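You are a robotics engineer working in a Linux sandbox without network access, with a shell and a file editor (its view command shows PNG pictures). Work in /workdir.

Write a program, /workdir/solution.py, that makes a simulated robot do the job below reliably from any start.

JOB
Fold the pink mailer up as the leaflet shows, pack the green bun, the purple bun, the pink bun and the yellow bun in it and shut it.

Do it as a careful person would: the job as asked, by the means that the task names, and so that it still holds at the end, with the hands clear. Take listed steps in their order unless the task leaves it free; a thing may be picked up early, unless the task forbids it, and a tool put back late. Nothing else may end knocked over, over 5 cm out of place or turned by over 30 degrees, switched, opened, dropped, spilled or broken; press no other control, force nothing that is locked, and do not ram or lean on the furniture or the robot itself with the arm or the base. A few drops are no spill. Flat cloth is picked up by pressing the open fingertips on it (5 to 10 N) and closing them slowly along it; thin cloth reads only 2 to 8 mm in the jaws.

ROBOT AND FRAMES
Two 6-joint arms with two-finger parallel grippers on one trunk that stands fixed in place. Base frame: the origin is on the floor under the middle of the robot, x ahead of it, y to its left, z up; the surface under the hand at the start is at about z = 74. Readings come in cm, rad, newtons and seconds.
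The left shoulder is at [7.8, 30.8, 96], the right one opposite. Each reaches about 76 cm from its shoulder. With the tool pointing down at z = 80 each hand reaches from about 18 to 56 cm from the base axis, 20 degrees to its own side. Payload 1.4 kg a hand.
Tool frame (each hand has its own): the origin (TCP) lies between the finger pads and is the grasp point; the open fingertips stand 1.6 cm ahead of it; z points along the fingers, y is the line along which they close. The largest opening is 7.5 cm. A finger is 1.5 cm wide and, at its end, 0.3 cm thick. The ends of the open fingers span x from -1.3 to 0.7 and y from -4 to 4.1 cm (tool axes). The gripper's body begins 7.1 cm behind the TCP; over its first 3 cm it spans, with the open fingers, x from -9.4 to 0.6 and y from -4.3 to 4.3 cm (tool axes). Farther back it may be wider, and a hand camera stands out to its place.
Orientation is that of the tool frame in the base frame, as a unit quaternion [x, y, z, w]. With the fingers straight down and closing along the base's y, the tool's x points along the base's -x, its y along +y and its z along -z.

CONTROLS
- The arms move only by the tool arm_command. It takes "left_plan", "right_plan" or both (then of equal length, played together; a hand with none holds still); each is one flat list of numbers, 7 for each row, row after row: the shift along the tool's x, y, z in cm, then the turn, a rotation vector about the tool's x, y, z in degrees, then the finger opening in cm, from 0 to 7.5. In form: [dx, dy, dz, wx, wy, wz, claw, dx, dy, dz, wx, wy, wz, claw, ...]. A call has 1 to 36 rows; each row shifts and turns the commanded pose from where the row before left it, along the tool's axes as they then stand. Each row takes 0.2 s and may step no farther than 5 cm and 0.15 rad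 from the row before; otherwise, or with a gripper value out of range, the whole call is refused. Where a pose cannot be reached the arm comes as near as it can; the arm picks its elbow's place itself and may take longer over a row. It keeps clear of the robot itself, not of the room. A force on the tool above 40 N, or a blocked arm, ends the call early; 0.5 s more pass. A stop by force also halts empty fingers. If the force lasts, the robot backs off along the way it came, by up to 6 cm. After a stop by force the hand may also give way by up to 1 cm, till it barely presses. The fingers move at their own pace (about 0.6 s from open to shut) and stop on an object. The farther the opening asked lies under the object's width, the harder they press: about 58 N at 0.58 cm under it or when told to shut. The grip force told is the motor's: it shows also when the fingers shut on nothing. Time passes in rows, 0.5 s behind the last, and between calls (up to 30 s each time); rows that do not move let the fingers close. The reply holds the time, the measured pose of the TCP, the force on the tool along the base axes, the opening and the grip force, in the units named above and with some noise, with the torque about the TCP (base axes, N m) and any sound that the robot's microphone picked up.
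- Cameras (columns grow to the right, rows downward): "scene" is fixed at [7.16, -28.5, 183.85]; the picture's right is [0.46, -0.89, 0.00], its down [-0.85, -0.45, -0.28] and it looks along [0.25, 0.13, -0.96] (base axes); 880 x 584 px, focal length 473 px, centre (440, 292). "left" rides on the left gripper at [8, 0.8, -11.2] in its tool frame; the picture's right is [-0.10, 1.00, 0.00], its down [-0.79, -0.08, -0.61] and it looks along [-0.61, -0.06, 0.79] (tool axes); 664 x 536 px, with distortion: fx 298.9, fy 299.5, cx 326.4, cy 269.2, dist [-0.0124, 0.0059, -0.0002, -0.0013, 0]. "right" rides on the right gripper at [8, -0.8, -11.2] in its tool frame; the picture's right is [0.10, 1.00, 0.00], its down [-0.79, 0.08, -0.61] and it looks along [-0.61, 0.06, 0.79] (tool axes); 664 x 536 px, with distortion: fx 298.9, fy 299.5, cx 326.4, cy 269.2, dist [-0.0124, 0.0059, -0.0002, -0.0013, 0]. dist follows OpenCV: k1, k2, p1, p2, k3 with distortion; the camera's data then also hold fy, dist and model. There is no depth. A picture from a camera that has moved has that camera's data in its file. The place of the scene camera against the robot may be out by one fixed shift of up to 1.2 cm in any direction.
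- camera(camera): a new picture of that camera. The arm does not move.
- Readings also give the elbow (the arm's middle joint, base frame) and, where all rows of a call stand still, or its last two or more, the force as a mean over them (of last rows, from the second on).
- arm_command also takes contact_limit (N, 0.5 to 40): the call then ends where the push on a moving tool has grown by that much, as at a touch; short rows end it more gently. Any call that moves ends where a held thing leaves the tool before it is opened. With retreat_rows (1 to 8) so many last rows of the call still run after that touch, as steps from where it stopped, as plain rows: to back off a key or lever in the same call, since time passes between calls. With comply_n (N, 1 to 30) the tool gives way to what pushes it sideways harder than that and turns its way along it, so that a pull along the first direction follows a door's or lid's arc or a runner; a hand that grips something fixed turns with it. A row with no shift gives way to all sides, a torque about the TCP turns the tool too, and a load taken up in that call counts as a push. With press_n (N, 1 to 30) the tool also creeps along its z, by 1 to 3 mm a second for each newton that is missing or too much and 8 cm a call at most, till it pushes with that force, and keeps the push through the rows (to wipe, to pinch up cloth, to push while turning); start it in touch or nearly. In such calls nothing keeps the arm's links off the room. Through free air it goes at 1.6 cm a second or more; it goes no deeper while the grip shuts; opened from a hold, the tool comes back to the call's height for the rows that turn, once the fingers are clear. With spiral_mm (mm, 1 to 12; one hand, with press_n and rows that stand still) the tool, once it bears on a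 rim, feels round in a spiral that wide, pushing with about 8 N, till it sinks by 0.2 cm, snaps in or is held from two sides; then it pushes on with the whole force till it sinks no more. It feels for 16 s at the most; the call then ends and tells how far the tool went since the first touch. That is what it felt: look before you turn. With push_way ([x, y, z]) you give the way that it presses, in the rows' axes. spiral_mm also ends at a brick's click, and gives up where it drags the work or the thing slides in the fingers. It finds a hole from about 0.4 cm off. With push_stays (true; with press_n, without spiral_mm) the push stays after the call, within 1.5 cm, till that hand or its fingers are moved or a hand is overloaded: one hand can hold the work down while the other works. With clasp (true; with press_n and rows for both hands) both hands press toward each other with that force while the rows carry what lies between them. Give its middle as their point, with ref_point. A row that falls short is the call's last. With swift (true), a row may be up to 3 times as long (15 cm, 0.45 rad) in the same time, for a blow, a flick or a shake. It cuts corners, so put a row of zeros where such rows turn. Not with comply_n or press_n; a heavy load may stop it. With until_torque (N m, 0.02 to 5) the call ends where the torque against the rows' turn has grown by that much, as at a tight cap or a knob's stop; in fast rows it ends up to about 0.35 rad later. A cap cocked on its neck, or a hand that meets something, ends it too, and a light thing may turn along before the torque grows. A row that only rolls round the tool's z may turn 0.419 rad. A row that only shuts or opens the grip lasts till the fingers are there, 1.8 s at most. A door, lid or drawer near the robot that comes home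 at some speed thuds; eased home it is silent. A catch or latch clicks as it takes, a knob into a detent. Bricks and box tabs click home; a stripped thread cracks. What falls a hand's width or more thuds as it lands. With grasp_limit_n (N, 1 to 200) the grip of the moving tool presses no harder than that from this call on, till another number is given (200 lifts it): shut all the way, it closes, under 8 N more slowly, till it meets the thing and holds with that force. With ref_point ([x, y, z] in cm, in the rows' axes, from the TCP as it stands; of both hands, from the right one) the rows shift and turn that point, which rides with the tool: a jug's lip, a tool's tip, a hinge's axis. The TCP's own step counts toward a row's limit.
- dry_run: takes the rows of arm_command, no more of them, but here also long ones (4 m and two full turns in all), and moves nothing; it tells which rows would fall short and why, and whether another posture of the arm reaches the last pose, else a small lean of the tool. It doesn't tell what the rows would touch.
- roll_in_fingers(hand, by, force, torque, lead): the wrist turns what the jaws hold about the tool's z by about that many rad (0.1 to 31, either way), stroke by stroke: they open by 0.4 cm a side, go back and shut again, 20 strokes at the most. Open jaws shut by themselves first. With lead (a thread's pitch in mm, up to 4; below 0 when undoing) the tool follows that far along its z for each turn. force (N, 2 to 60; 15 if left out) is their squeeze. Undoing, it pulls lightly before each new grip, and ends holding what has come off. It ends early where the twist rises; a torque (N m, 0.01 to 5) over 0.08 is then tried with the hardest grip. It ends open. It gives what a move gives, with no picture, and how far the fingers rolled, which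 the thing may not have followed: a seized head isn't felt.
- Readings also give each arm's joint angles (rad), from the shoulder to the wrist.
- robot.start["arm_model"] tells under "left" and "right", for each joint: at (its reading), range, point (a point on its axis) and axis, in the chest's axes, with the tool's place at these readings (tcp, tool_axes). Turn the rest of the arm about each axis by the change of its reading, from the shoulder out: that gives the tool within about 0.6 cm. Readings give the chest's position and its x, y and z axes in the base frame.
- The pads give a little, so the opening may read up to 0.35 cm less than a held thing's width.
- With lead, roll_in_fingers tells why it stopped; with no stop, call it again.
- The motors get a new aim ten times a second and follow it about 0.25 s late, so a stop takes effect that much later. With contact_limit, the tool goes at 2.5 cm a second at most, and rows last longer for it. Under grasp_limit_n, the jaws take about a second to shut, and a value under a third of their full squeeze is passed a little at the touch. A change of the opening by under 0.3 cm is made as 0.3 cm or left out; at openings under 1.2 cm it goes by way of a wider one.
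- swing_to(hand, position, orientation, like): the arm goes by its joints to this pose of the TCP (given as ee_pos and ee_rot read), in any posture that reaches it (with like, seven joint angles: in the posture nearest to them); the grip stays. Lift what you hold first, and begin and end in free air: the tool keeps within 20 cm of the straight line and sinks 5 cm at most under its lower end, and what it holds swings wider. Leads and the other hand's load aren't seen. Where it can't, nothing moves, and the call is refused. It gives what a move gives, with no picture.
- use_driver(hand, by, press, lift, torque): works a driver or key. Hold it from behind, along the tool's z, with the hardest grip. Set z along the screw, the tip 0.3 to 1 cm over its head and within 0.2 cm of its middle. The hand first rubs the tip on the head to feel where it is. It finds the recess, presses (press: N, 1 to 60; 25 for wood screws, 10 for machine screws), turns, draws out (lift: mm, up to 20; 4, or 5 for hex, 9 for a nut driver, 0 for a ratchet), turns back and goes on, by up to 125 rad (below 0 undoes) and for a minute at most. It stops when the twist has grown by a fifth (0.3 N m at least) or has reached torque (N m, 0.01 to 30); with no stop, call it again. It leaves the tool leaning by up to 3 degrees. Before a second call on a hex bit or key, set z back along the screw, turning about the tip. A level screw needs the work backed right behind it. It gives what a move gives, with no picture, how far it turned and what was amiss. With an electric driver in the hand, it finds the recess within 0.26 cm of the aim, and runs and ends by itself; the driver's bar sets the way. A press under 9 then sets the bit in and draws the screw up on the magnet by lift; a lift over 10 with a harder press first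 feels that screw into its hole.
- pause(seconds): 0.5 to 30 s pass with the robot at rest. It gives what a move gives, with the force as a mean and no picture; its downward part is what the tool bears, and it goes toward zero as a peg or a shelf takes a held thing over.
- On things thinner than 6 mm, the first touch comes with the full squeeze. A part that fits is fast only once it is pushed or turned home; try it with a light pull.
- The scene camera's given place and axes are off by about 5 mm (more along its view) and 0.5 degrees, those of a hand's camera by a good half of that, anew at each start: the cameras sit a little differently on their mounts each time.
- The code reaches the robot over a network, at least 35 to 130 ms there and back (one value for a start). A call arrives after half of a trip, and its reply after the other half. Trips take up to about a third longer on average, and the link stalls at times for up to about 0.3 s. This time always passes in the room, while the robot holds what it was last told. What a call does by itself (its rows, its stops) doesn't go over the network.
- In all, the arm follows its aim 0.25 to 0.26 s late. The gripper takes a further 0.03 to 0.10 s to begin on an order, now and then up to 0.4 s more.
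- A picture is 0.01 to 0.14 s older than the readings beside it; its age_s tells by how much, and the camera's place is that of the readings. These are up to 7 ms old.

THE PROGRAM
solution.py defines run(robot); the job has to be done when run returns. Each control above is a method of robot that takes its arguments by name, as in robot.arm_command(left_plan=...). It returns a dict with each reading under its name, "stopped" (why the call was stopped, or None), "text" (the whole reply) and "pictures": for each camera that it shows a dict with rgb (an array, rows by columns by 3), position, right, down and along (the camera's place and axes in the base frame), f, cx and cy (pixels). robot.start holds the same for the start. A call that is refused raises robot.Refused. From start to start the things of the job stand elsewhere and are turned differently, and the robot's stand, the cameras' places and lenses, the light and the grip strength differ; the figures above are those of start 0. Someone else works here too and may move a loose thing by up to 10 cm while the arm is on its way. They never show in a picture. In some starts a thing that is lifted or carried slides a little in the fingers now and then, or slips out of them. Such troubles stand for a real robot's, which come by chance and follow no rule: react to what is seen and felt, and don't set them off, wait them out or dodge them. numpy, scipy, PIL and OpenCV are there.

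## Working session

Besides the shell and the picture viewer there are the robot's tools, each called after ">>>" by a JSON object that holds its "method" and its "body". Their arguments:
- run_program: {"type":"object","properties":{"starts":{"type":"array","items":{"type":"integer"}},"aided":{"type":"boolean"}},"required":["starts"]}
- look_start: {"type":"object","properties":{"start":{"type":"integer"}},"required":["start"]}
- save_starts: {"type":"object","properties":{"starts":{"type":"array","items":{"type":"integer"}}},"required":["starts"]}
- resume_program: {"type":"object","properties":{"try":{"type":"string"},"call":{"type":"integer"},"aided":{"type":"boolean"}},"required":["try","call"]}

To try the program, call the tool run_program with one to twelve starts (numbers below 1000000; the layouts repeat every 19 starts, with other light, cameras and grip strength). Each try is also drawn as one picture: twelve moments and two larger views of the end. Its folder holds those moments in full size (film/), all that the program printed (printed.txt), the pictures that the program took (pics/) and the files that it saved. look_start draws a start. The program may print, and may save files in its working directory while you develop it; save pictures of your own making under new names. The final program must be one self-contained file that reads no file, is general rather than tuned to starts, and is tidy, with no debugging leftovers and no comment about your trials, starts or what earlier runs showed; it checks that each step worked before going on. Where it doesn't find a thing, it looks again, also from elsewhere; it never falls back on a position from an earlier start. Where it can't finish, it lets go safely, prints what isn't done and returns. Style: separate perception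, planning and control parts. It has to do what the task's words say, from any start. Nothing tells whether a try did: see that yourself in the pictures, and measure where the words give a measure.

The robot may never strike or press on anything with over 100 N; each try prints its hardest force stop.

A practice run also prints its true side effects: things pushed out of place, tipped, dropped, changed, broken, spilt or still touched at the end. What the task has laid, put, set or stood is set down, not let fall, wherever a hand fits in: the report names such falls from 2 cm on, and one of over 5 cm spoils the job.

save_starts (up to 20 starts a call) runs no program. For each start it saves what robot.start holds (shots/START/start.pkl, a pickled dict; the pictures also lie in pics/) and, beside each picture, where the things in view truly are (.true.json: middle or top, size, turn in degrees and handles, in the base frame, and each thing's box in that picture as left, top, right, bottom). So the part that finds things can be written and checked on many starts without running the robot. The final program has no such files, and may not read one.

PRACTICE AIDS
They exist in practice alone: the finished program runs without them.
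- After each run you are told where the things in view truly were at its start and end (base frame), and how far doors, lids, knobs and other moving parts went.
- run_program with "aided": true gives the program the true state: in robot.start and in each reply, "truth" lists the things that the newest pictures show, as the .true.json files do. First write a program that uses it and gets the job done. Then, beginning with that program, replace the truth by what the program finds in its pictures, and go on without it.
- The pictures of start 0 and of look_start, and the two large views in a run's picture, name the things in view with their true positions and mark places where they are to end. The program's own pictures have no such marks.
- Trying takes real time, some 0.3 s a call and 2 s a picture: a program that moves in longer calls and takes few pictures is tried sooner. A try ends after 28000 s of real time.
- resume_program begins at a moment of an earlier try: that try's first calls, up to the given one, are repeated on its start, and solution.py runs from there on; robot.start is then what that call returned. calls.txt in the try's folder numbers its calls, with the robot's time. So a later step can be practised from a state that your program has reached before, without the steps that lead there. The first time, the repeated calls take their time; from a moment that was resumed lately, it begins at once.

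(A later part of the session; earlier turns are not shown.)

```bash
cd /workdir/dev; cat src/37_plan*
```

```text
# ======================================================================== planning: holds and places

def rest_after(peak):
    """The angle to which a crease springs back after it has been held at this one."""
    return 0.625 * (peak - 6)


def between(a, b, count):
    """States of the mailer from just after a up to b."""
    return [Mailer(blend(a.pose, b.pose, s), {n: a.angles[n] + s * (b.angles[n] - a.angles[n]) for n in SHAPES})
            for s in np.arange(1, count + 1) / count]


def mirrored(hand, x, y, yaw):
    """A place on the table that is given for the right hand."""
    return on_table(x, -SIDE[hand] * y, -SIDE[hand] * yaw)


class Grip:
    """A hand's hold on both faces of a flap, given on the flat blank for the right hand."""

    def __init__(self, hand, panel, point, way, camera_way):
        flip = np.array([1, -SIDE[hand], 1])
        self.hand, self.panel = hand, panel
        self.local = place(flip * (*point, CARD / 2), aim(flip * (*way, 0), flip * (*camera_way, 0)))

    def pose(self, mailer):
        return mailer.frame(self.panel) @ self.local


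def ear_grip(hand, wall, slant=38, high=4.25, out=3.5):
    """From the side, slanting down toward the wall's crease, with the camera on that crease's side."""
    x = 1 if wall == "back" else -1
    return Grip(hand, "%s %s ear" % (hand, wall), (x * (HALF_DEPTH + high), -12.5 - out), (-x * sind(slant), cosd(slant)), (-x, 0))


def scoop_grip(hand):
    """On a back ear that has only just left the table."""
    return ear_grip(hand, "back", 20, 3.25, 3.2)


def wall_grip(hand, slant=10, along=9.3):
    """From above on the front wall, toward the hand's own end."""
    return Grip(hand, "front", (-HALF_DEPTH - 4.9, -along), (cosd(slant), sind(slant)), (0, -1))


def wing_grip(hand, slant=42):
    """From the side, slanting down, with the camera below."""
    return Grip(hand, hand + " wing", (17.4, -15.4), (-sind(slant), cosd(slant)), (-1, 0))


def tuck_grip(hand, slant=65):
    """From the side, slanting down, with the camera above."""
    return Grip(hand, "tuck", (25.6, -9.4), (-cosd(slant), sind(slant)), (0, 1))


def upright(hand, roll=0, forward=0, inward=0):
    """Tool pointing down, rolled so that its camera goes outward, with its tip leaning forward and inward."""
    s = SIDE[hand]
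    return turn("x", -s * inward) @ turn("y", -forward) @ aim((0, 0, -1), (-cosd(roll), s * sind(roll), 0))


def parked(hand):
    return place((27, 42 * SIDE[hand], 98), upright(hand))


class World:
    """What is known of the things on the table, and how well a move would fit among them. Packed buns are in the mailer's frame."""
    AMPLE = 1.5

    def __init__(self, cal):
        self.cal = cal
        self.mailer = None
        self.leaflet = np.zeros((0, 3))
        self.table_edge, self.table_sides = 26.0, dict.fromkeys(HANDS, 54.0)
        self.buns, self.packed = {}, {}

    def standing(self):
        """All buns whose places are known, in the base frame."""
        return [*self.buns.values(), *(bun.moved(self.mailer.pose) for bun in self.packed.values())]

    def things(self, without=()):
        return np.vstack([self.leaflet] + [bun.dots() for name, bun in self.buns.items() if name not in without])

    def arm(self, hand, pose, width):
        q = self.cal[hand].joints_for(pose)
        return None if q is None else whole_arm_balls(self.cal[hand].frames(q), width)

    def hand_score(self, hand, mailer, pose, width=0.0, other_arm=None, touching=False, without=()):
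        """About the least room (cm) that the arm has; ten degrees to a joint's end count as one cm."""
        q = self.cal[hand].joints_for(pose)
        margin = joint_margin(q)
        if margin < -10:
            return margin / 10
        card = mailer.dots(without)
        card = card[apply(inverse(pose), card)[:, 2] < (-1.5 if touching else -0.5)]
        packed = [bun.moved(mailer.pose).dots() for bun in self.packed.values()]
        gaps = Room(self.cal[hand], np.vstack([card, self.things(without), *packed]), other_arm).gaps(q, width)
        gaps["hand"] += 1.0
        gaps["table"] += 2.0 if touching else 0.5
        return min(self.AMPLE, margin / 10, *gaps.values())

    def best_pose(self, hand, poses, width, other_arm, touching=False):
        """The first of the poses that has the most room, after its score."""
        scored = [(self.hand_score(hand, self.mailer, pose, width, other_arm, touching) - 0.01 * i, pose) for i, pose in enumerate(poses)]
        return max(scored, key=lambda found: found[0])

    def seen_share(self, hand, pose, bun):
        """The share of a bun that neither the robot's own stand nor the mailer hides from the hand's camera."""
        eye, dots = (pose @ self.cal[hand].mount())[:3, 3], bun.dots()[::3]
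        clear = PLATE.distance(np.linspace(eye, dots, 16).reshape(-1, 3)).reshape(16, -1).min(0) > 0
        return float((clear & (self.mailer.crossings(eye, dots).max(0) < 0.5)).mean())

    def sees(self, hand, pose, bun):
        """Is a bun in the camera's view, and steeply enough to tell how far it is?"""
        way = unit((pose @ self.cal[hand].mount())[:3, 3] - apply(bun.pose, (0, 0, 2)))
        return way[2] > sind(20) and self.seen_share(hand, pose, bun) > 0.7

    def least_hiding(self, hand, eye, points):
        """A resting pose in which the arm hides few of these points from an eye."""
        ways = (points - eye) / np.linalg.norm(points - eye, axis=1)[:, None]

        def hidden(pose):
            centres, radii = self.arm(hand, pose, 7.5)
            off = ((centres - eye) ** 2).sum(1)[:, None] - ((centres - eye) @ ways.T) ** 2
            return (off < (radii[:, None] + 1) ** 2).any(0).mean()

        poses = [parked(hand)] + [place((x, y * SIDE[hand], 97), upright(hand)) for x, y in ((8, 49), (-2, 46), (24, 6))]
        return poses[int(np.argmin([hidden(pose) + 0.05 * i for i, pose in enumerate(poses)]))]

    def reach_score(self, hand, mailer, poses, other_arm=None):
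        """The same for a hand whose room at the mailer itself doesn't depend on where that stands."""
        card, room, scores = mailer.dots()[::3], Room(self.cal[hand], self.things(), other_arm), [self.AMPLE]
        for pose in poses:
            q = self.cal[hand].joints_for(pose)
            scores.append(joint_margin(q) / 10)
            if scores[-1] > -1:
                gaps = dict(room.gaps(q, 2.0), table=self.AMPLE)
                scores += [*gaps.values(), gap_to_balls(*arm_balls(self.cal[hand].frames(q)), card)]
        return min(scores)

    def stand_score(self, mailer):
        """The least room (cm) between the mailer and the other things or the table's edge."""
        dots = mailer.dots()[::2]
        base = apply(mailer.pose, DOTS["base"][:4])
        near = cKDTree(self.things()).query(dots, distance_upper_bound=4)[0].min() - 1.0
        near = min(near, Solid([np.vstack([self.leaflet, self.leaflet - (0, 0, 20)])]).distance(dots).min() - 1.0)
        return min(self.AMPLE, near, PLATE.distance(dots).min(), base[:, 0].min() - self.table_edge + 1.5)

    def best_stand(self, hand, wish, score):
        """The place near the wished one (given for the right hand) that `score` likes best."""
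        def rated(change):
            return score(mirrored(hand, *(np.array(wish) + change))) - 0.02 * np.linalg.norm(change * (1, 0.7, 0.4))

        change = np.zeros(3)
        for step in (4.0, 2.0, 2.0, 1.0, 1.0):
            steps = [np.array(s) * (1, 2, 3) * step for s in itertools.product((0, -1, 1), repeat=3) if np.abs(s).sum() < 3]
            change = max((change + s for s in steps), key=rated)
        note("stand", np.array(wish), np.array(wish) + change, "%.2f" % score(mirrored(hand, *(np.array(wish) + change))))  # DEV
        return mirrored(hand, *(np.array(wish) + change))

    def held_score(self, grip, states, approach=0.0):
        """Room for a hand that holds a flap through these states, and for its way to the first."""
        wing = [grip.hand + " wing"] * ("back" in grip.panel)
        scores = [min(self.hand_score(grip.hand, m, grip.pose(m), without=wing), self.stand_score(m)) for m in states]
        if approach:
            scores.append(self.hand_score(grip.hand, states[0], grip.pose(states[0]) @ shift(0, 0, -approach), 3.0))
        return min(scores)


POKE_WIDTH, POKE_LEAN, SCOOP_ANGLE, SCOOP_WIDTH = 5.0, 8.0, 48.0, 2.4


def poke_pose(hand, mailer, out, height):
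    """The outer finger's tip beside the back ear's end, `out` from the ear's crease."""
    s = SIDE[hand]
    return mailer.pose @ place((7.9, s * (12.5 + out), height), upright(hand, inward=POKE_LEAN), (0, s * (POKE_WIDTH / 2 + PAD), TIP))


def scoop_poses(grip, mailer):
    """Beside the raised ear, and with the ear between the fingers."""
    pose = grip.pose(mailer.folded({grip.panel: SCOOP_ANGLE}))
    return shift(*mailer.pose[:3, :3] @ (0, 4 * SIDE[grip.hand], 0)) @ pose, pose


def pressing_poses(hand, mailer, spots, rolls=(0, 40, 90, -40)):
    """The fingertips on the flat card."""
    for (x, y), roll, forward in itertools.product(spots, rolls, (0, 18)):
        if roll == 0 or forward == 0:
            yield mailer.pose @ place((x, y, CARD), upright(hand, roll, forward), (0.65 * (forward > 0), 0, TIP))


def plan_scoop(world, hand):
    """The room that this hand has for scooping its back ear up, and the pose in which the other holds the blank meanwhile."""
    mailer, helper = world.mailer, OTHER[hand]
    beside, around = scoop_poses(scoop_grip(hand), mailer)
    poses = (poke_pose(hand, mailer, 5.5, 2.5), poke_pose(hand, mailer, 5.5, 0), shift(0, 0, 2) @ beside, around)
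    room = min(world.hand_score(hand, mailer, pose, POKE_WIDTH, touching=True) for pose in poses)
    score, hold = world.best_pose(helper, pressing_poses(helper, mailer, [(7.9, y * SIDE[helper]) for y in (7, 3)]), 4.0,
                                  world.arm(hand, poke_pose(hand, mailer, 3, 0), 5.0), touching=True)
    return min(room, score) + 0.01 * SIDE[hand] * yaw_of(mailer.pose), hand, hold


def lift_states(grip, mailer, peak):
    return [mailer.folded({"back": a, grip.panel: SCOOP_ANGLE - a / 5}) for a in (0, peak / 2, peak)]


def crease_states(grip, mailer, peak):
    """On the way to a deep fold the held ear is bent back a little, which keeps the hand off the table."""
    wall = HINGES[grip.panel][0]
    return [mailer.folded({wall: a, grip.panel: -14 * np.clip((a - peak + 40) / 40, 0, 1)}) for a in (90, peak - 32, peak - 16, peak)]


PUSHES = {"back ear": ((7.15, 15.7), (104, 50), (50, 50)), "front ear": ((-7.15, 15.7), (55, 58), (70, 47)),
          "wing": ((16.6, 15.6), (100, 45), (45, 40))}
SHUT_TIPS = block((-1.3, 0.65), (-0.47, 0.47), [TIP])


def handed(hand, pose):
    """A pose that is given for the right hand, mirrored for the left."""
    flip = np.diag([1, -SIDE[hand], 1, 1])
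    return flip @ pose @ flip


def touch_pose(frame, spot, attitude, lead):
    """The shut fingertips against a panel's outer face, at a spot given on the flat blank, or by `lead` beyond."""
    attitude, middle = shift(*-attitude[:3, 3]) @ attitude, SHUT_TIPS.mean(0)
    ahead = (apply(attitude, SHUT_TIPS - middle) @ frame[:3, 2]).max()
    return place(apply(frame, (*spot, lead - ahead)), attitude, middle)


def push_pose(hand, mailer, kind, angle, lead=0.0):
    """On an ear or a wing that is folded by this angle. The table gives the spot, and the tool's heading and slope at first and last."""
    flap, share = hand + " " + kind, np.clip(angle / 150, 0, 1)
    (x, y), first, last = PUSHES[kind]
    heading, slope = (1 - share, share) @ np.array([first, last])
    attitude = handed(hand, turn("z", heading) @ aim((cosd(slope), 0, -sind(slope)), (0, 0, -1)) @ turn("z", 108))
    return touch_pose(mailer.folded({flap: angle}).frame(flap), (x, SIDE[hand] * y), mailer.pose @ attitude, lead)


ON_LID, ON_TUCK, OFF_MIDDLE = 3.1, 3.8, 2.0


def backstop_pose(hand, mailer, lead=0.0):
    """The shut fingertips against the back wall, from the hand's own side."""
    attitude = handed(hand, turn("z", 108) @ aim((cosd(21), 0, -sind(21)), (0, 0, -1)) @ turn("z", 96))
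    return touch_pose(mailer.frame("back"), (HALF_DEPTH + 4.8, OFF_MIDDLE * SIDE[hand]), mailer.pose @ attitude, lead)


def ridge_point(mailer, lid, tuck, beyond):
    """A point on the outer face of the tuck, `beyond` its crease, or on the lid for a distance below 0."""
    state = Mailer(np.eye(4), dict(mailer.angles, lid=lid, tuck=tuck))
    return apply(state.frame("tuck" if beyond > 0 else "lid"), (21.41 + beyond, 0, 0))


def ridge_tip(hand, beyond, opening):
    """The edge of the front fingertip in the tool's frame, or of the rear one for a distance below 0."""
    return -0.3, -np.sign(beyond) * SIDE[hand] * (opening / 2 + PAD), TIP


def ridge_row(hand, mailer, lid, tuck, beyond, lean, opening):
    """The fingers astride the tuck's crease: the front tip is on that point of the tuck, or the rear one on the lid."""
    point = ridge_point(mailer, lid, tuck, beyond) - (0, SIDE[hand] * OFF_MIDDLE, 0)
    return mailer.pose @ place(point, upright(hand, 90, lean), ridge_tip(hand, beyond, opening)), opening


def wedge_row(hand, mailer, lid, tuck, clear=0.0):
    """The front tip on the tuck, and the rear one so much clear of the lid."""
    span = ridge_point(mailer, lid, tuck, -ON_LID) + clear * np.array([cosd(lid), 0, sind(lid)]) - ridge_point(mailer, lid, tuck, ON_TUCK)
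    return ridge_row(hand, mailer, lid, tuck, ON_TUCK, np.degrees(np.arctan2(span[2], span[0])), np.linalg.norm(span) - 2 * PAD)


def closing_rows(hand, mailer):
    """The way that shuts the lid: (pose, opening, the fingertip that steers: 1 for the front one, -1 for the rear one, 0 for none)."""
    first = mailer.angles["lid"], mailer.angles["tuck"] - 3
    astride = [first] + [row for row in ((5, 52), (14, 63), (21, 74)) if sum(row) > sum(first) + 7]
    wedged = [row for row in ((25, 82, 1.0), (28, 88, 0.8), (30, 94, 0.5), (32, 100, 0.2), (33, 105, 0)) if sum(row) > sum(first) + 7]
    rows = [(*ridge_row(hand, mailer, *row, ON_TUCK, np.interp(sum(row), (42, 95), (10, -2)), 6.5), 1) for row in astride]
    rows += [(*wedge_row(hand, mailer, *row), 1) for row in wedged]
    rows += [(*wedge_row(hand, mailer, *row), -1) for row in ((35, 110), (40, 112), (46, 113), (52, 113), (58, 113))]
    return rows + [(*ridge_row(hand, mailer, lid, 0, -ON_LID, lean, opening), -1 * (lid < 85)) for lid, lean, opening in
                   ((63, 35, 3.7), (68, 32, 3.7), (73, 22, 3.9), (78, 10, 4.2), (84, 4, 4.4), (89, 0, 4.4), (93, 0, 4.4))]


def end_state(hand, mailer, outer, rolled):
    """The mailer with one end's outer wall raised and its inner wall rolled over by so much in all."""
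    return mailer.folded({hand + " outer": outer, hand + " top": rolled / 2, hand + " inner": rolled / 2})


def end_push_row(hand, mailer, outer, rolled, reach, lean, along=-0.5):
    """The shut fingertips under the inner wall, `reach` beyond its crease."""
    s = SIDE[hand]
    point = apply(inverse(mailer.pose) @ end_state(hand, mailer, outer, rolled).frame(hand + " inner"), (along, s * (19.8 + reach), 0))
    return mailer.pose @ place(point, upright(hand, 0, 28, lean), (-0.3, -s * 0.47, TIP)), 0.0


def roll_row(hand, mailer, outer, rolled, reach, along=-0.5):
    """One fingertip on the inner wall, `reach` beyond its crease, and the other on the outer wall."""
    s = SIDE[hand]
    inner = apply(inverse(mailer.pose) @ end_state(hand, mailer, outer, rolled).frame(hand + " inner"), (along, s * (19.8 + reach), 0))
    low = min(4.3, inner[2])
    inward, up = HALF_LENGTH + CARD / 2 + low * cosd(outer) / sind(outer) - s * inner[1], inner[2] - low
    lean = np.degrees(np.arctan2(up, inward))
    span = np.hypot(inward, up) - 0.4 * sind(lean)
    return mailer.pose @ place(inner, upright(hand, 0, 28, lean), (-0.3, -s * (span / 2 + 0.3 * sind(lean)), TIP)), span


ROLL = ((82, 40, 4.4), (84, 55, 4.4), (85, 75, 4.4), (85, 95, 4.4), (85, 110, 4.5), (85, 125, 4.7), (86, 140, 5.0), (87, 155, 5.3),
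        (88, 162, 5.3))


def rolling_rows(hand, mailer):
    """The way that raises an end from where it rests and rolls it over: a push with shut fingers, or astride it if it is bent well over."""
    outer, rolled = mailer.angles[hand + " outer"], np.clip(mailer.angles[hand + " top"] + mailer.angles[hand + " inner"], 0, 140)
    if rolled < 82:
        first, done = [end_push_row(hand, mailer, a, rolled + a / 3, 4.4, 60) for a in np.linspace(min(outer - 10, 22), 78, 4)], rolled + 33
    else:
        first, done = [roll_row(hand, mailer, a, rolled + a / 3 - 22, 4.4) for a in np.linspace(np.clip(outer - 8, 42, 78), 82, 4)], rolled + 10
    return first + [roll_row(hand, mailer, *row) for row in ROLL if row[1] > done]


def ears_pose(hand, mailer, height):
    """The fingers astride both ears of the hand's own end."""
    return mailer.pose @ place((0.15, SIDE[hand] * 12.5, height), upright(hand, 0, 35))


def seat_pose(hand, mailer, height):
    """The shut fingertips over the top of a rolled end wall."""
    return mailer.pose @ place((0, SIDE[hand] * 12.3, height), upright(hand, 0, 28), (0.65, 0, TIP))


def watch_poses(hand, point):
    """Places from which the hand's camera has the point well in view."""
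    for around, height, far in itertools.product((50, 70, 30, 90), (24, 30), (20, 14)):
        way = np.array([cosd(around), -SIDE[hand] * sind(around), 0])
        yield place(point - far * way + (0, 0, height), aim(0.45 * way + (0, 0, -1), -way))
```

```bash
cd /workdir/dev; cat src/38_planbuns* src/40_control*
```

```text
# ======================================================================== planning: the buns

BERTHS, BUN_ROW, BUN_TILT = (8.15, 2.72, -2.72, -8.15), 1.3, 17.0
PACK_LEANS, TABLE_LEANS = (0, 10, 20, 30), (0, 10, 20, -10, 30, -20, 40, -30, 48, 54, 58)


def hand_for(pose):
    return "left" if pose[1, 3] > 0 else "right"


def in_the_way(bun):
    """Is a bun where the mailer and the hands will be while it is folded?"""
    return abs(bun.pose[1, 3]) < 41 and bun.pose[0, 3] < 62


def bun_grip(hand, lean, heading=0, tilt=0):
    """The tool in a bun's level frame: from above, and leaning back toward its camera. A flat reach holds with the very tips."""
    attitude = turn("z", heading) @ turn("x", tilt) @ upright(hand, 0, lean)
    return place((0, 0, 2.75 if abs(lean) > 30 else 3.0), attitude, (-0.3, 0, 0.5 + max(lean - 40, 0) / 25))


class Pick:
    """A way to take a bun. Fingers that come a little askew or tilted square it up as they shut."""
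    FLOP, opening, in_tray = 22.0, 7.5, False

    def __init__(self, bun, colour, hand, lean, heading, righting=False, higher=0.0):
        self.colour, self.hand, self.lean = colour, hand, lean
        held = inverse(bun.frame()) @ bun.pose @ shift(0, 0, higher) @ bun_grip(hand, lean, heading)
        self.toppled = bun.toppled - 90 * righting
        self.leave = Bun(np.eye(4), self.toppled).frame(self.FLOP * righting) @ held

    def room(self, world, *poses):
        return min(1.0, *(world.hand_score(self.hand, world.mailer, pose, self.opening, without=[self.colour]) for pose in poses))


class TablePick(Pick):
    """Its poses, for a look and for the grip, are in the bun's level frame."""

    def __init__(self, world, colour, lean, heading, skew, righting):
        bun = world.buns[colour]
        super().__init__(bun, colour, hand_for(bun.pose), lean, heading, righting)
        self.grip = bun_grip(self.hand, lean, heading + skew)
        back = turn("z", heading + skew) @ shift(-0.36 * max(lean - 25, 0), 0, 0)
        self.look = back @ bun_grip(self.hand, min(lean, 25)) @ shift(0, 0, -7)
        hidden = [1 - world.seen_share(self.hand, bun.pose @ pose, bun) for pose in (self.look, self.grip)]
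        self.score = self.room(world, *in_and_out(bun.pose @ self.grip)) - 0.4 * hidden[0] - 0.15 * hidden[1]


class TrayPick(Pick):
    """For a bun that has fallen into the tray: the fingers close across the tray. Its pose for the grip is in the base frame."""
    opening, in_tray = 6.4, True
    BACKS = finger_backs(opening)

    def __init__(self, world, colour, hand, lean, tilt, aside, follow):
        """The hand is turned with the bun by the share `follow` of its skew."""
        bun, tray, end = world.buns[colour], world.mailer.pose, SIDE[hand]
        local = bun.moved(inverse(tray))
        skew, higher = (yaw_of(local.pose) + 45) % 90 - 45, bun.height - BUN_HEIGHT
        super().__init__(bun, colour, hand, lean, skew - 90 * end - yaw_of(local.pose), higher=higher)
        grip = shift(*local.pose[:3, 3] + (aside, 0, higher)) @ bun_grip(hand, lean, follow * skew - 90 * end, end * tilt)
        self.grip, backs, (x, y, z) = tray @ grip, apply(grip, self.BACKS), apply(inverse(grip), local.dots()).T
        off_bun = self.opening / 2 + PAD - np.abs(y[(z < TIP + 0.5) & (x < 1.2) & (x > z - 3.6)]).max()
        off_walls = HALF_DEPTH - np.abs(backs[backs[:, 2] < WALL, 0]).max()
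        self.score = min(self.room(world, *in_and_out(self.grip)), 0.2 + 2 * off_bun, 0.9 + off_walls)
        self.score -= 0.006 * lean + 0.006 * abs(tilt) + 0.012 * abs(skew) * (1 - follow)


def in_and_out(pose):
    return pose, pose @ shift(0, 0, -7)


def best_pick(world, colour, leans, headings=(0, 90, -90, 180), righting=False):
    best = None
    for skew, lean, heading in itertools.product((0, 12, -12, 24, -24), leans, headings):
        cost = 0.004 * abs(lean) + 0.0002 * abs(heading) + 0.015 * abs(skew)
        if best is None or 1.0 - cost > best.score:
            pick = TablePick(world, colour, lean, heading, skew, righting)
            pick.score -= cost
            best = pick if best is None or pick.score > best.score else best
    return best


def tidying_pick(world, colour):
    """The best way to move a bun aside; if it lies toppled on the table, one that turns it back by a quarter on the way."""
    if world.mailer.holds(world.buns[colour]):
        ways = itertools.product(HANDS, (0, 15), (0, 6, 12, 18), np.arange(-0.6, 0.7, 0.2), (0, 0.3, 0.6, 1))
        return max((TrayPick(world, colour, *way) for way in ways), key=lambda pick: pick.score)
    if world.buns[colour].toppled:
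        for leans, heading in (((-20, -28, -12), 0), ((48, 42, 54), 180)):
            pick = best_pick(world, colour, leans, [heading], righting=True)
            if pick.score > 0.1:
                return pick
    return best_pick(world, colour, TABLE_LEANS)


def within_reach(world, hand, pose):
    """The pose, drawn toward the shoulder if the elbow would be all but straight."""
    inward = unit((arm_foot(hand)[:3, 3] - pose[:3, 3]) * (1, 1, 0))
    for by in np.arange(0, 2.1, 0.25):
        q = world.cal[hand].joints_for(shift(*by * inward) @ pose)
        if q is not None and q[2] > JOINT_LOW[2] + 0.08:
            break
    return shift(*by * inward) @ pose


def best_siding(world, pick, near):
    """A free place for a bun at the hand's side of the table, close to the tool's present pose."""
    others = [bun.pose[:2, 3] for bun in world.buns.values()] + [(0, 0)]
    card, best = cKDTree(world.mailer.dots()[:, :2]), (-99.0, None)
    for x, y, yaw in itertools.product((32, 38, 44, 50), (45, 49), range(-180, 180, 45)):
        spot = on_table(x, SIDE[pick.hand] * y, yaw)
        free = min(np.linalg.norm(others - spot[:2, 3], axis=1).min() - 9, card.query(spot[:2, 3])[0] - 5,
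                   x - world.table_edge - 4, world.table_sides[pick.hand] - y - 4, 1.0)
        way = untwist(inverse(near) @ spot @ pick.leave)
        cost = 0.005 * np.linalg.norm(way[:3]) + 0.001 * np.linalg.norm(way[3:]) + 0.03 * (49 - y) + 0.05 * bool(yaw % 90)
        if free - cost > best[0]:
            best = max(best, (min(free, pick.room(world, *in_and_out(spot @ pick.leave))) - cost, spot), key=lambda found: found[0])
    note("siding", pick.colour, "%.2f" % best[0], pose3(best[1]))  # DEV
    return Bun(best[1], pick.toppled)


def free_berths(world):
    taken = [min(BERTHS, key=lambda y: abs(y - bun.pose[1, 3])) for bun in world.packed.values()]
    return [y for y in BERTHS if y not in taken]


def sits_well(world, bun):
    """Does a bun stand upright at a free berth in the tray, clear of where the tuck goes in?"""
    (front, low, _), (_, high, _) = (f(bun.moved(inverse(world.mailer.pose)).dots(), axis=0) for f in (np.min, np.max))
    return world.mailer.holds(bun) and not bun.toppled and front > -4.0 and any(y - 3.4 < low and high < y + 3.4 for y in free_berths(world))


def best_berth(world, hand, following):
    """Where a bun enters the tray and where it is to stand, leaving room at the hand's own end for so many that follow."""
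    free = free_berths(world)[::SIDE[hand]]
    berth, low, high = free[min(following, len(free) - 1)], -8.8, 8.8
    for bun in world.packed.values():
        if bun.pose[1, 3] < berth:
            low = max(low, bun.dots()[:, 1].max() + BUN / 2 + 0.45)
        else:
            high = min(high, bun.dots()[:, 1].min() - BUN / 2 - 0.45)
    return np.clip((SIDE[hand] * BERTHS[0], berth), low, high) if low < high else np.full(2, (low + high) / 2)


def over_berth(hand, mailer, lean, y, up=0.0, ahead=0.0):
    """The tool with a bun that stands on its front edge, so that the wrist keeps off the lid. The camera is toward the hand's own end."""
    bun = Bun(mailer.pose @ shift(BUN_ROW - ahead, y, CARD + up))
    return bun.frame(-BUN_TILT) @ bun_grip(hand, lean, -90 * SIDE[hand])


def packing_poses(hand, mailer, lean, enter, berth):
    """The tool with a bun: low beside the tray, up and over its end wall, down in it, and at the berth."""
    s = SIDE[hand]
    stops = ((21 * s, 1.5, 1.0), (17 * s, 2.0, 1.0), (17 * s, 9.0, 1.0), (enter, 9.0, 1.0), (enter, 0.8, 0.0), (berth, 0.0, 0.0))
    return [over_berth(hand, mailer, lean, *stop) for stop in stops]


def plan_drag(world, bun):
    """For a bun that has fallen into the tray: a hand, its pose with the shut fingertips on the bun, and the way to a free berth."""
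    tray = world.mailer.pose
    x, y, _ = apply(inverse(tray), bun.pose[:3, 3])
    berth = min(free_berths(world), key=lambda berth: abs(berth - y))
    hand = "left" if y > 0 else "right"
    pose = place((x, y, CARD + bun.height), turn("y", -BUN_TILT) @ turn("z", -90 * SIDE[hand]) @ upright(hand), (-0.3, 0, TIP))
    return hand, tray @ pose, tray[:3, :3] @ ((0.2 if bun.toppled else BUN_ROW) - x, berth - y, 0)


def tray_lookout(hand, mailer):
    """From here the hand's camera sees all of the tray's floor."""
    return over_berth(hand, mailer, 0, 5 * SIDE[hand], 11.0, 0.0)


def close_lookout(world, bun):
    """A hand and its pose for a near look at this place."""
    hand = hand_for(bun.pose)
    poses = [on_table(*bun.pose[:2, 3], heading) @ bun_grip(hand, lean) @ shift(0, 0, -12)
             for lean in (0, 25) for heading in (0, 45, -45, 90, -90, 135, -135, 180)]
    return hand, world.best_pose(hand, [pose for pose in poses if world.seen_share(hand, pose, bun) == 1] or poses, 7.5, None)[1]


def lookouts(world, hints):
    """Hands and their poses for looking over all of the table. The places that are hinted at, also meanwhile, come first."""
    places = ((28, 26, 21, 0), (30, 46, 21, 0), (44, 24, 21, 14), (42, 44, 21, 14), (24, 8, 29, 20))
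    waiting = [(hand, place((x, y * SIDE[hand], TABLE + z), upright(hand, 0, lean))) for x, y, z, lean in places for hand in HANDS]
    waiting += [close_lookout(world, Bun(on_table(x, y * s, 0))) for x, y in ((20, 12), (20, 47), (23, 30)) for s in (1, -1)]
    visited = []
    while waiting:
        fresh = [bun for bun in hints if bun.apart_from(visited + world.standing()) and len(visited) < 6]
        visited += fresh[:1]
        yield close_lookout(world, fresh[0]) if fresh else waiting.pop(0)


# ======================================================================== control

class Rig:
    """Both arms, driven by true poses in the base frame."""
    ROWS_PER_CALL = 36

    def __init__(self, robot):
        self.robot = robot
        self.state = robot.start
        self.aim = {h: self.read(h) for h in HANDS}
        self.opening = {h: float(min(7.5, self.width(h))) for h in HANDS}
        self.mounts = {h: inverse(self.read(h)) @ View(h, robot.start["pictures"][h]).told for h in HANDS}
        self.cal, self.clicks = {}, 0
        self.start_afresh()

    def start_afresh(self):
        """Forget all that was learnt about the arms and the cameras."""
        self.cal.update({h: Calibration(h, self.mounts[h]) for h in HANDS})
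        self.trim = {h: np.zeros(3) for h in HANDS}
        self.card_colour, self.scene_pose = {}, None

    def read(self, hand):
        pose = shift(*self.state[hand + "_ee_pos"])
        pose[:3, :3] = Rotation.from_quat(self.state[hand + "_ee_rot"]).as_matrix()
        return pose

    def at(self, hand):
        """Where the tool truly is."""
        return self.cal[hand].true(self.read(hand))

    def goal(self, hand):
        """Where the tool is meant to be: its aim, less the trim that makes up for the soft joints."""
        return shift(*-self.trim[hand]) @ self.cal[hand].true(self.aim[hand])

    def lag(self, hand):
        """How far the tool is held off its goal."""
        return self.at(hand)[:3, 3] - self.goal(hand)[:3, 3]

    def force(self, hand):
        return np.array(self.state.get(hand + "_mean force", self.state[hand + "_ft_force"]), float)

    def width(self, hand):
        return float(self.state[hand + "_width"])

    def look(self, camera):
        view = View(camera, self.robot.camera(camera=camera)["pictures"][camera])
        if camera in HANDS:
            cal = self.cal[camera]
            view.read = view.told @ inverse(cal.nominal_mount)
            view.pose = cal.true(view.read) @ cal.mount()
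        elif self.scene_pose is not None:
            view.pose = self.scene_pose
        if camera in self.card_colour:
            view.classify(self.card_colour[camera])
        return view

    def rows(self, hand, poses, opening=None, step=3.0, swing=7.0, rest=0):
        """Rows (pose, opening) through the given poses, at most `step` cm and `swing` degrees each."""
        opening = self.opening[hand] if opening is None else opening
        last, rows = self.goal(hand), []
        for pose in [poses] if isinstance(poses, np.ndarray) else poses:
            change = untwist(inverse(last) @ pose)
            count = max(1, int(np.ceil(max(np.linalg.norm(change[:3]) / step, np.linalg.norm(change[3:]) / swing) - 0.01)))
            rows += [(blend(last, pose, (i + 1) / count), opening) for i in range(count)]
            last = pose
        return rows + [(last, opening)] * rest

    def route_rows(self, hand, way, opening):
        """Rows along a route: long ones in the open and short ones near things."""
        poses = [self.cal[hand].frames(q)[-1] for q, _ in way]
        costs = [0.0]
        for a, b, (_, gap) in zip(poses, poses[1:], way[1:]):
            change = untwist(inverse(a) @ b)
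            pace = float(np.clip(0.35 + 0.25 * gap, 0.35, 1.0))
            costs.append(costs[-1] + 1e-6 + max(np.linalg.norm(change[:3]) / 4.4, np.linalg.norm(change[3:]) / 7.8) / pace)
        joints = np.array([q for q, _ in way])
        stops = np.linspace(0, costs[-1], int(costs[-1]) + 2)[1:]
        joints = np.stack([np.interp(stops, costs, column) for column in joints.T], 1)
        return self.rows(hand, [self.cal[hand].frames(q)[-1] for q in joints], opening, step=4.8, swing=8.4)

    def play(self, plans, holding=True, **options):
        """Play rows for one or both hands. A stop is a setback, but not that of a hand that isn't meant to hold."""
        count = max(len(rows) for rows in plans.values())
        left = {hand: rows + rows[-1:] * (count - len(rows)) for hand, rows in plans.items()}
        while any(left.values()):
            call, aims = {}, {}
            for hand, rows in left.items():
                flat, last = [], self.aim[hand]
                for pose, self.opening[hand] in rows[:self.ROWS_PER_CALL]:
                    step = untwist(inverse(last) @ self.cal[hand].read_for(shift(*self.trim[hand]) @ pose))
                    step = np.round(step / max(1, np.linalg.norm(step[:3]) / 4.95, np.linalg.norm(step[3:]) / 8.55), 4)
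                    flat += [*map(float, step), round(float(np.clip(self.opening[hand], 0, 7.5)), 3)]
                    last = last @ twist(step)
                call[hand + "_plan"], aims[hand] = flat, last
            self.state, played = self.robot.arm_command(**call, **options), self.ROWS_PER_CALL
            self.aim.update(aims)
            self.clicks += len(re.findall(r"^heard.*click", self.state["text"], re.M))
            for hand in HANDS:
                fell_short = hand + " hand out of reach" in self.state["text"]
                if fell_short or (self.state["stopped"] and hand in plans):
                    miss, self.aim[hand] = np.linalg.norm((self.aim[hand] - self.read(hand))[:3, 3]), self.read(hand)
                    if fell_short and miss > 2.0 and not self.state["stopped"]:
                        raise FellShort("the %s hand fell short" % hand)
            if self.state["stopped"]:
                row = re.search(r"stopped in row (\d+).*left the tool", self.state["text"])
                if holding or not row:
                    raise Setback("the arm was stopped: %s" % self.state["stopped"])
                played = max(1, int(row.group(1)) - 1)
            left = {hand: rows[played:] for hand, rows in left.items()}

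    def retrim(self, hand, axes=(0, 0, 1)):
        """In free air: from the next move on, aim off by as much as the tool now lags along these axes."""
        self.trim[hand] = np.clip(self.trim[hand] - self.lag(hand), -1.5, 1.5) * axes

    def settle(self, hand, within=0.15):
        """In free air: trim the aim till the tool is at its goal."""
        pose = self.goal(hand)
        for _ in range(3):
            if np.linalg.norm(self.lag(hand)) > within:
                self.retrim(hand, (1, 1, 1))
                self.move(hand, pose)

    def move(self, hand, poses, opening=None, step=3.0, swing=7.0, rest=0, **options):
        self.play({hand: self.rows(hand, poses, opening, step, swing, rest)}, **options)

    def nudge(self, hand, by, **options):
        self.move(hand, shift(*by) @ self.goal(hand), **options)

    def blended(self, hand, rows, step=1.0, swing=5.0):
        """Short rows through the given ones (pose, opening), with the opening changing evenly on the way."""
        fine, (last, width) = [], (self.goal(hand), self.opening[hand])
        for pose, opening in rows:
            change = untwist(inverse(last) @ pose)
            count = int(max(np.linalg.norm(change[:3]) / step, np.linalg.norm(change[3:]) / swing, abs(opening - width) / step)) + 1
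            fine += [(blend(last, pose, s), width + s * (opening - width)) for s in np.arange(1, count + 1) / count]
            last, width = pose, opening
        return fine

    def follow(self, hand, rows, step=1.0, swing=5.0):
        self.play({hand: self.blended(hand, rows, step, swing)}, holding=False)

    def wait(self, seconds):
        self.state = self.robot.pause(seconds=seconds)

    def touch_down(self, hand, pose):
        """Go down onto what is expected at this pose. Returns how much higher it was met."""
        for depth in (0.35, 0.65, 0.95, 1.3):
            self.move(hand, [shift(0, 0, 0.4) @ pose, shift(0, 0, -depth) @ pose][depth > 0.5:], step=1.5, rest=1)
            if self.lag(hand)[2] > 0.25 or self.force(hand)[2] > 12:
                return self.at(hand)[2, 3] - pose[2, 3]
        raise Setback("the fingers met nothing to bear on")
```

```bash
cd /workdir/dev; cat src/50_hands*
```

```text
# ======================================================================== the job

class Hands:
    """Looking, and moving about among the things."""

    def __init__(self, robot):
        self.rig = Rig(robot)
        self.world = World(self.rig.cal)
        self.idle, self.grips = set(HANDS), {}

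    @property
    def mailer(self):
        return self.world.mailer

    @mailer.setter
    def mailer(self, mailer):
        self.world.mailer = mailer

    def unblock_scene(self, points):
        """Put each arm where it hides the fewest of these points from the scene camera."""
        eye = self.rig.robot.start["pictures"]["scene"]["position"]
        for hand in HANDS:
            self.go(hand, self.world.least_hiding(hand, eye, points), 7.5)
            self.idle.add(hand)

    def find_blank(self, cameras):
        views = [self.rig.look(camera) for camera in cameras]
        blank = search_blank(views)
        if blank is None:
            raise Setback("the mailer was not found")
        self.mailer = Mailer(blank)
        return views

    def survey(self):
        """Find the flat blank, the leaflet and the table's edge in the scene picture."""
        rig, world = self.rig, self.world
        rig.start_afresh()
        self.find_blank(CAMERAS)
        self.unblock_scene(self.mailer.dots())
        scene, = self.find_blank(["scene"])
        rig.card_colour["scene"] = scene.card_colour()
        scene.classify(rig.card_colour["scene"])
        for _ in range(2):
            fit = Fit([scene], self.mailer, {}, place_spread=(3, 3, 5))
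            self.mailer, scene.pose = fit.mailer, fit.cameras[0]
        if fit.share()[0] < 0.5:
            raise Setback("the flat mailer was not made out")
        rig.scene_pose = scene.pose
        world.leaflet = leaflet_dots(find_leaflet([scene])[0])
        world.table_edge, world.table_sides = find_table([scene])
        note("survey", pose3(self.mailer.pose), fit.share(), "leaflet", world.leaflet[[0, 432]], "edge", world.table_edge)  # DEV

    def calibrate(self):
        """Look at the flat blank from several postures to learn each arm's errors."""
        rig, blank = self.rig, self.mailer.pose
        x, y = np.clip(blank[:2, 3], (30, -14), (38, 14))
        postures = [((2, 16, 22), (0.1, -0.1), 10), ((2, 16, 10), (0.0, -0.1), 90), ((-2, 12, 8), (0.1, -0.7), 85),
                    ((9, 14, 9), (0.5, -0.4), 30), ((3, 24, 8), (-0.2, 0.1), 0), ((3, 14, 9), (-0.1, -0.5), 0),
                    ((8, 18, 12), (0.2, 0.0), 50)]
        seen = {h: [] for h in HANDS}
        for h in HANDS:
            self.park(h)
        for (dx, dy, dz), (lean_x, lean_y), roll in postures:
            plans = {}
            for h in HANDS:
                s = SIDE[h]
                attitude = aim((lean_x, s * lean_y, -1), (-cosd(roll), s * sind(roll), 0))
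                plans[h] = rig.rows(h, place((x + dx, y + s * dy, TABLE + dz), attitude), step=4, swing=8)
            rig.play(plans)
            for h in HANDS:
                view = rig.look(h)
                camera, covariance, share = fit_camera_to_blank(view, blank, len(rig.cal[h].views) < 3)
                note("cal", h, share, untwist(inverse(view.pose) @ camera))  # DEV
                if share > 0.55:
                    rig.cal[h].add(view.read, camera, covariance)
                    seen[h].append(view)
        rig.play({h: rig.rows(h, [shift(0, 0, 6) @ rig.goal(h), parked(h)], step=4) for h in HANDS})
        self.unblock_scene(self.mailer.dots())
        self.observe(["scene"])
        moved, self.mailer = untwist(inverse(blank) @ self.mailer.pose), Mailer(blank)
        note("blank moved", moved)  # DEV
        if np.linalg.norm(moved[:2]) > 0.4 or abs(moved[5]) > 1:
            raise Setback("the mailer was moved")
        for h in HANDS:
            cal = rig.cal[h]
            if len(seen[h]) < 4:
                raise Setback("the %s camera did not make out the flat mailer" % h)
            rig.card_colour[h] = np.median([view.card_colour() for view in seen[h]], axis=0)
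            tips = find_fingertips(seen[h], cal.mount())
            if tips is not None:
                cal.fingertips = (FINGERTIPS, tips)
                cal.solve()
            note("x", cal.x)  # DEV

    def other_arm(self, hand):
        other = OTHER[hand]
        return self.world.arm(other, self.rig.goal(other), self.rig.opening[other])

    def go(self, hand, pose, opening=None, load=0.0):
        """Move to a pose by a free way, with a load of this radius."""
        rig, cal = self.rig, self.rig.cal[hand]
        opening = rig.opening[hand] if opening is None else opening
        self.idle.discard(hand)
        self.make_room(hand, [pose])
        room = Room(cal, np.vstack([self.mailer.dots(), self.world.things()]), self.other_arm(hand), load)
        begin, end = cal.joints_for(rig.goal(hand)), cal.joints_for(pose)
        begin = arm_joints(hand, rig.read(hand)) if begin is None else begin
        way = None if joint_margin(end) < 1 else room.route(begin, end, BUN if load else max(opening, rig.opening[hand]))
        if way is None:
            note("no way", hand, joint_margin(end), end is not None and room.gaps(end, opening), room.gaps(begin, opening))  # DEV
            raise Setback("no free way for the %s hand" % hand)
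        rig.play({hand: rig.route_rows(hand, way, opening)}, holding=bool(load))
        rig.retrim(hand)

    def stand_by(self, hand):
        """Take the hand out of the way, to where its camera sees the mailer."""
        poses = watch_poses(hand, apply(self.mailer.pose, (0, 6 * SIDE[hand], 3)))
        self.go(hand, self.world.best_pose(hand, poses, 3.0, self.other_arm(hand))[1], 3.0)
        self.idle.add(hand)

    def park(self, hand):
        self.go(hand, parked(hand))
        self.idle.add(hand)

    def make_room(self, hand, poses, states=()):
        """Park the other hand if it stands by where this one, or the mailer, is about to pass."""
        other = OTHER[hand]
        if other in self.idle:
            balls = self.other_arm(hand)
            arms = [arm for arm in (self.world.arm(hand, pose, 7.5) for pose in poses) if arm is not None]
            if min([gap_to_balls(*balls, *arm) - 1.5 for arm in arms] + [gap_to_balls(*balls, m.dots()[::3]) for m in states] + [9]) < 2.0:
                self.park(other)

    def observe(self, cameras, scans=()):
        """Bring the model up to date from new pictures, trying the states of each scan. In doubt, look again and search."""
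        views = [self.rig.look(camera) for camera in cameras]
        flat = [name for name, angle in self.mailer.angles.items() if abs(angle) < 4 and not name.endswith(("ear", "front", "back"))]
        spreads = {name: 0.5 if name in flat else 2.0 for name in SHAPES if name not in self.mailer.locked()}
        spreads["base"] = 0.1 if "base" in flat else 4.0
        spreads.update({name: 8.0 for scan in scans for name in scan[0]})
        expected = self.mailer.folded(dict.fromkeys(flat, 0.0))
        fit = self.fit(views, expected, spreads, scans)
        if fit.share()[0] < 0.48 and "scene" not in cameras:
            views.append(self.rig.look("scene"))
            fit = self.fit(views, expected, spreads, scans)
        if fit.share()[0] < 0.55:
            fit = max(fit, self.fit(views, search_mailer(views, expected), spreads, scans), key=lambda f: f.support.sum())
        report(self, views, fit)  # DEV
        if fit.share()[0] < 0.4:
            raise Setback("the mailer was not made out")
        self.mailer = fit.mailer
        return fit

    def confirm(self, cameras):
        """Check that the mailer still stands where it did."""
        before = self.mailer
        self.observe(cameras)
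        moved = untwist(inverse(before.pose) @ self.mailer.pose)
        if np.linalg.norm(moved[:2]) > 1.2 or abs(moved[5]) > 5:
            raise Setback("the mailer was moved")
        self.mailer = before

    @staticmethod
    def fit(views, mailer, spreads, scans):
        for _ in range(2):
            for scan in scans:
                mailer = best_of_scan(views, mailer, scan)
            fit = Fit(views, mailer, spreads)
            mailer = fit.mailer
        return fit

    def hold_down(self, hand, pose, width):
        """Press the open fingertips on the flat card."""
        self.go(hand, shift(0, 0, 2.5) @ pose, width)
        higher = self.rig.touch_down(hand, pose)
        self.rig.move(hand, shift(0, 0, higher - 0.7) @ pose)
        show(self, hand, "hold %.2f" % higher)  # DEV

    def lift_off(self, hand):
        self.rig.nudge(hand, (0, 0, 3.5))

    def pinch(self, grip):
        """Shut the fingers on a flap."""
        hand = grip.hand
        self.rig.move(hand, self.rig.goal(hand), 0.0, rest=3, grasp_limit_n=200)
        show(self, hand, "pinch %.2f" % self.rig.width(hand))  # DEV
        if not 0.08 < self.rig.width(hand) < 0.7:
            raise Setback("the %s hand missed a flap" % hand)
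        self.grips[hand] = grip

    def take(self, grip, opening=3.0, back=4.0, bend=(), scans=(), cameras=()):
        """Take hold of a flap that stands free. Shutting the fingers changes the creases by `bend`."""
        def held():
            return self.mailer.folded({name: self.mailer.angles[name] + by for name, by in bend})

        hand = grip.hand
        self.go(hand, grip.pose(held()) @ shift(0, 0, -back), opening)
        self.observe([hand, *cameras], scans)
        self.rig.move(hand, [grip.pose(held()) @ shift(0, 0, -back), grip.pose(held())], step=1.5)
        self.rig.settle(hand, 0.25)
        self.pinch(grip)
        self.mailer = held()
        return grip

    def take_best(self, grips):
        """Take whichever of these holds has the most room."""
        return self.take(max(grips, key=lambda grip: self.world.held_score(grip, [self.mailer], 4.0)))

    def let_go(self, hand, opening=3.0, back=4.0):
        pose = self.rig.goal(hand)
        self.grips.pop(hand, None)
        with contextlib.suppress(FellShort):
            self.rig.play({hand: [(pose, opening)] * 2 + self.rig.rows(hand, pose @ shift(0, 0, -back), opening, step=1.5)}, holding=False)

    def lead(self, grip, states, press=0.0, pace=1.0):
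        """Lead the held flap through these states of the mailer."""
        path = [self.mailer]
        for state in states:
            change = untwist(inverse(grip.pose(path[-1])) @ grip.pose(state))
            path += between(path[-1], state, int(max(np.linalg.norm(change[:3]) / 1.5, np.linalg.norm(change[3:]) / 5) / pace) + 1)
        poses = [shift(0, 0, -press) @ grip.pose(m) for m in path[1:]]
        self.make_room(grip.hand, poses[::-2], path[::-2])
        self.rig.move(grip.hand, poses)
        self.mailer = path[-1]
        show(self, grip.hand, "led w %.2f" % self.rig.width(grip.hand))  # DEV
        if self.rig.width(grip.hand) < 0.08:
            raise Setback("a flap slipped from the %s hand" % grip.hand)

    def carry(self, grip, wish, score):
        """Slide the mailer, with its creases at rest, to the best place near the wished one, or else near where it is."""
        rig, hand, here = self.rig, grip.hand, self.mailer.pose
        wish = wish or (here[0, 3], -SIDE[hand] * here[1, 3], -SIDE[hand] * yaw_of(here))
        stand = self.world.best_stand(hand, wish, lambda pose: score(self.mailer.moved(pose)))
        held = inverse(rig.at(hand)) @ here
        self.lead(grip, [self.mailer.moved(stand)], press=-0.1)
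        there = rig.at(hand) @ held
        self.mailer = self.mailer.moved(on_table(*there[:2, 3], yaw_of(there)))

    def steady(self, hand, *how):
        """Hold the mailer by its front wall, with the other hand out of the way."""
        grip = wall_grip(hand, *how)
        if hand in self.grips and np.allclose(self.grips[hand].local, grip.local):
            return self.grips[hand]
        self.release_all()
        return self.take(grip, 2.6, 4.5)

    def present(self, grip, poses, wish=None, folds=({},), staying=True, own_poses=lambda mailer: [], meanwhile=None):
        """Bring the mailer to where the other hand reaches `poses(mailer)` well, and hold it down or leave it there.

        The hand that carries it is also to reach `own_poses(mailer)`, and is at `meanwhile(mailer)` while the other works.
        """
        world, meanwhile = self.world, grip.pose if staying else meanwhile

        def score(m):
            held = grip.pose(m)
            own = [held, held @ shift(0, 0, -5)] + own_poses(m)
            return min(world.stand_score(m), *(world.reach_score(grip.hand, m.folded(f), own) for f in folds),
                       world.reach_score(OTHER[grip.hand], m, poses(m), meanwhile and world.arm(grip.hand, meanwhile(m), 0.0)))

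        if not self.mailer.locked():
            self.lead(grip, [self.mailer.folded({"front": 88})])
        self.carry(grip, wish, score)
        if staying:
            self.lead(grip, [self.mailer], press=0.3)
        else:
            self.release_all()
            self.observe(CAMERAS)

    def release_all(self):
        for grip in list(self.grips.values()):
            self.lead(grip, [self.mailer])
            self.let_go(grip.hand, 2.2, 4.5)
            self.stand_by(grip.hand)

    def expect(self, crease, least):
        if self.mailer.angles[crease] < least:
            raise Setback("the crease of the %s stands at only %.0f degrees" % (crease, self.mailer.angles[crease]))
```

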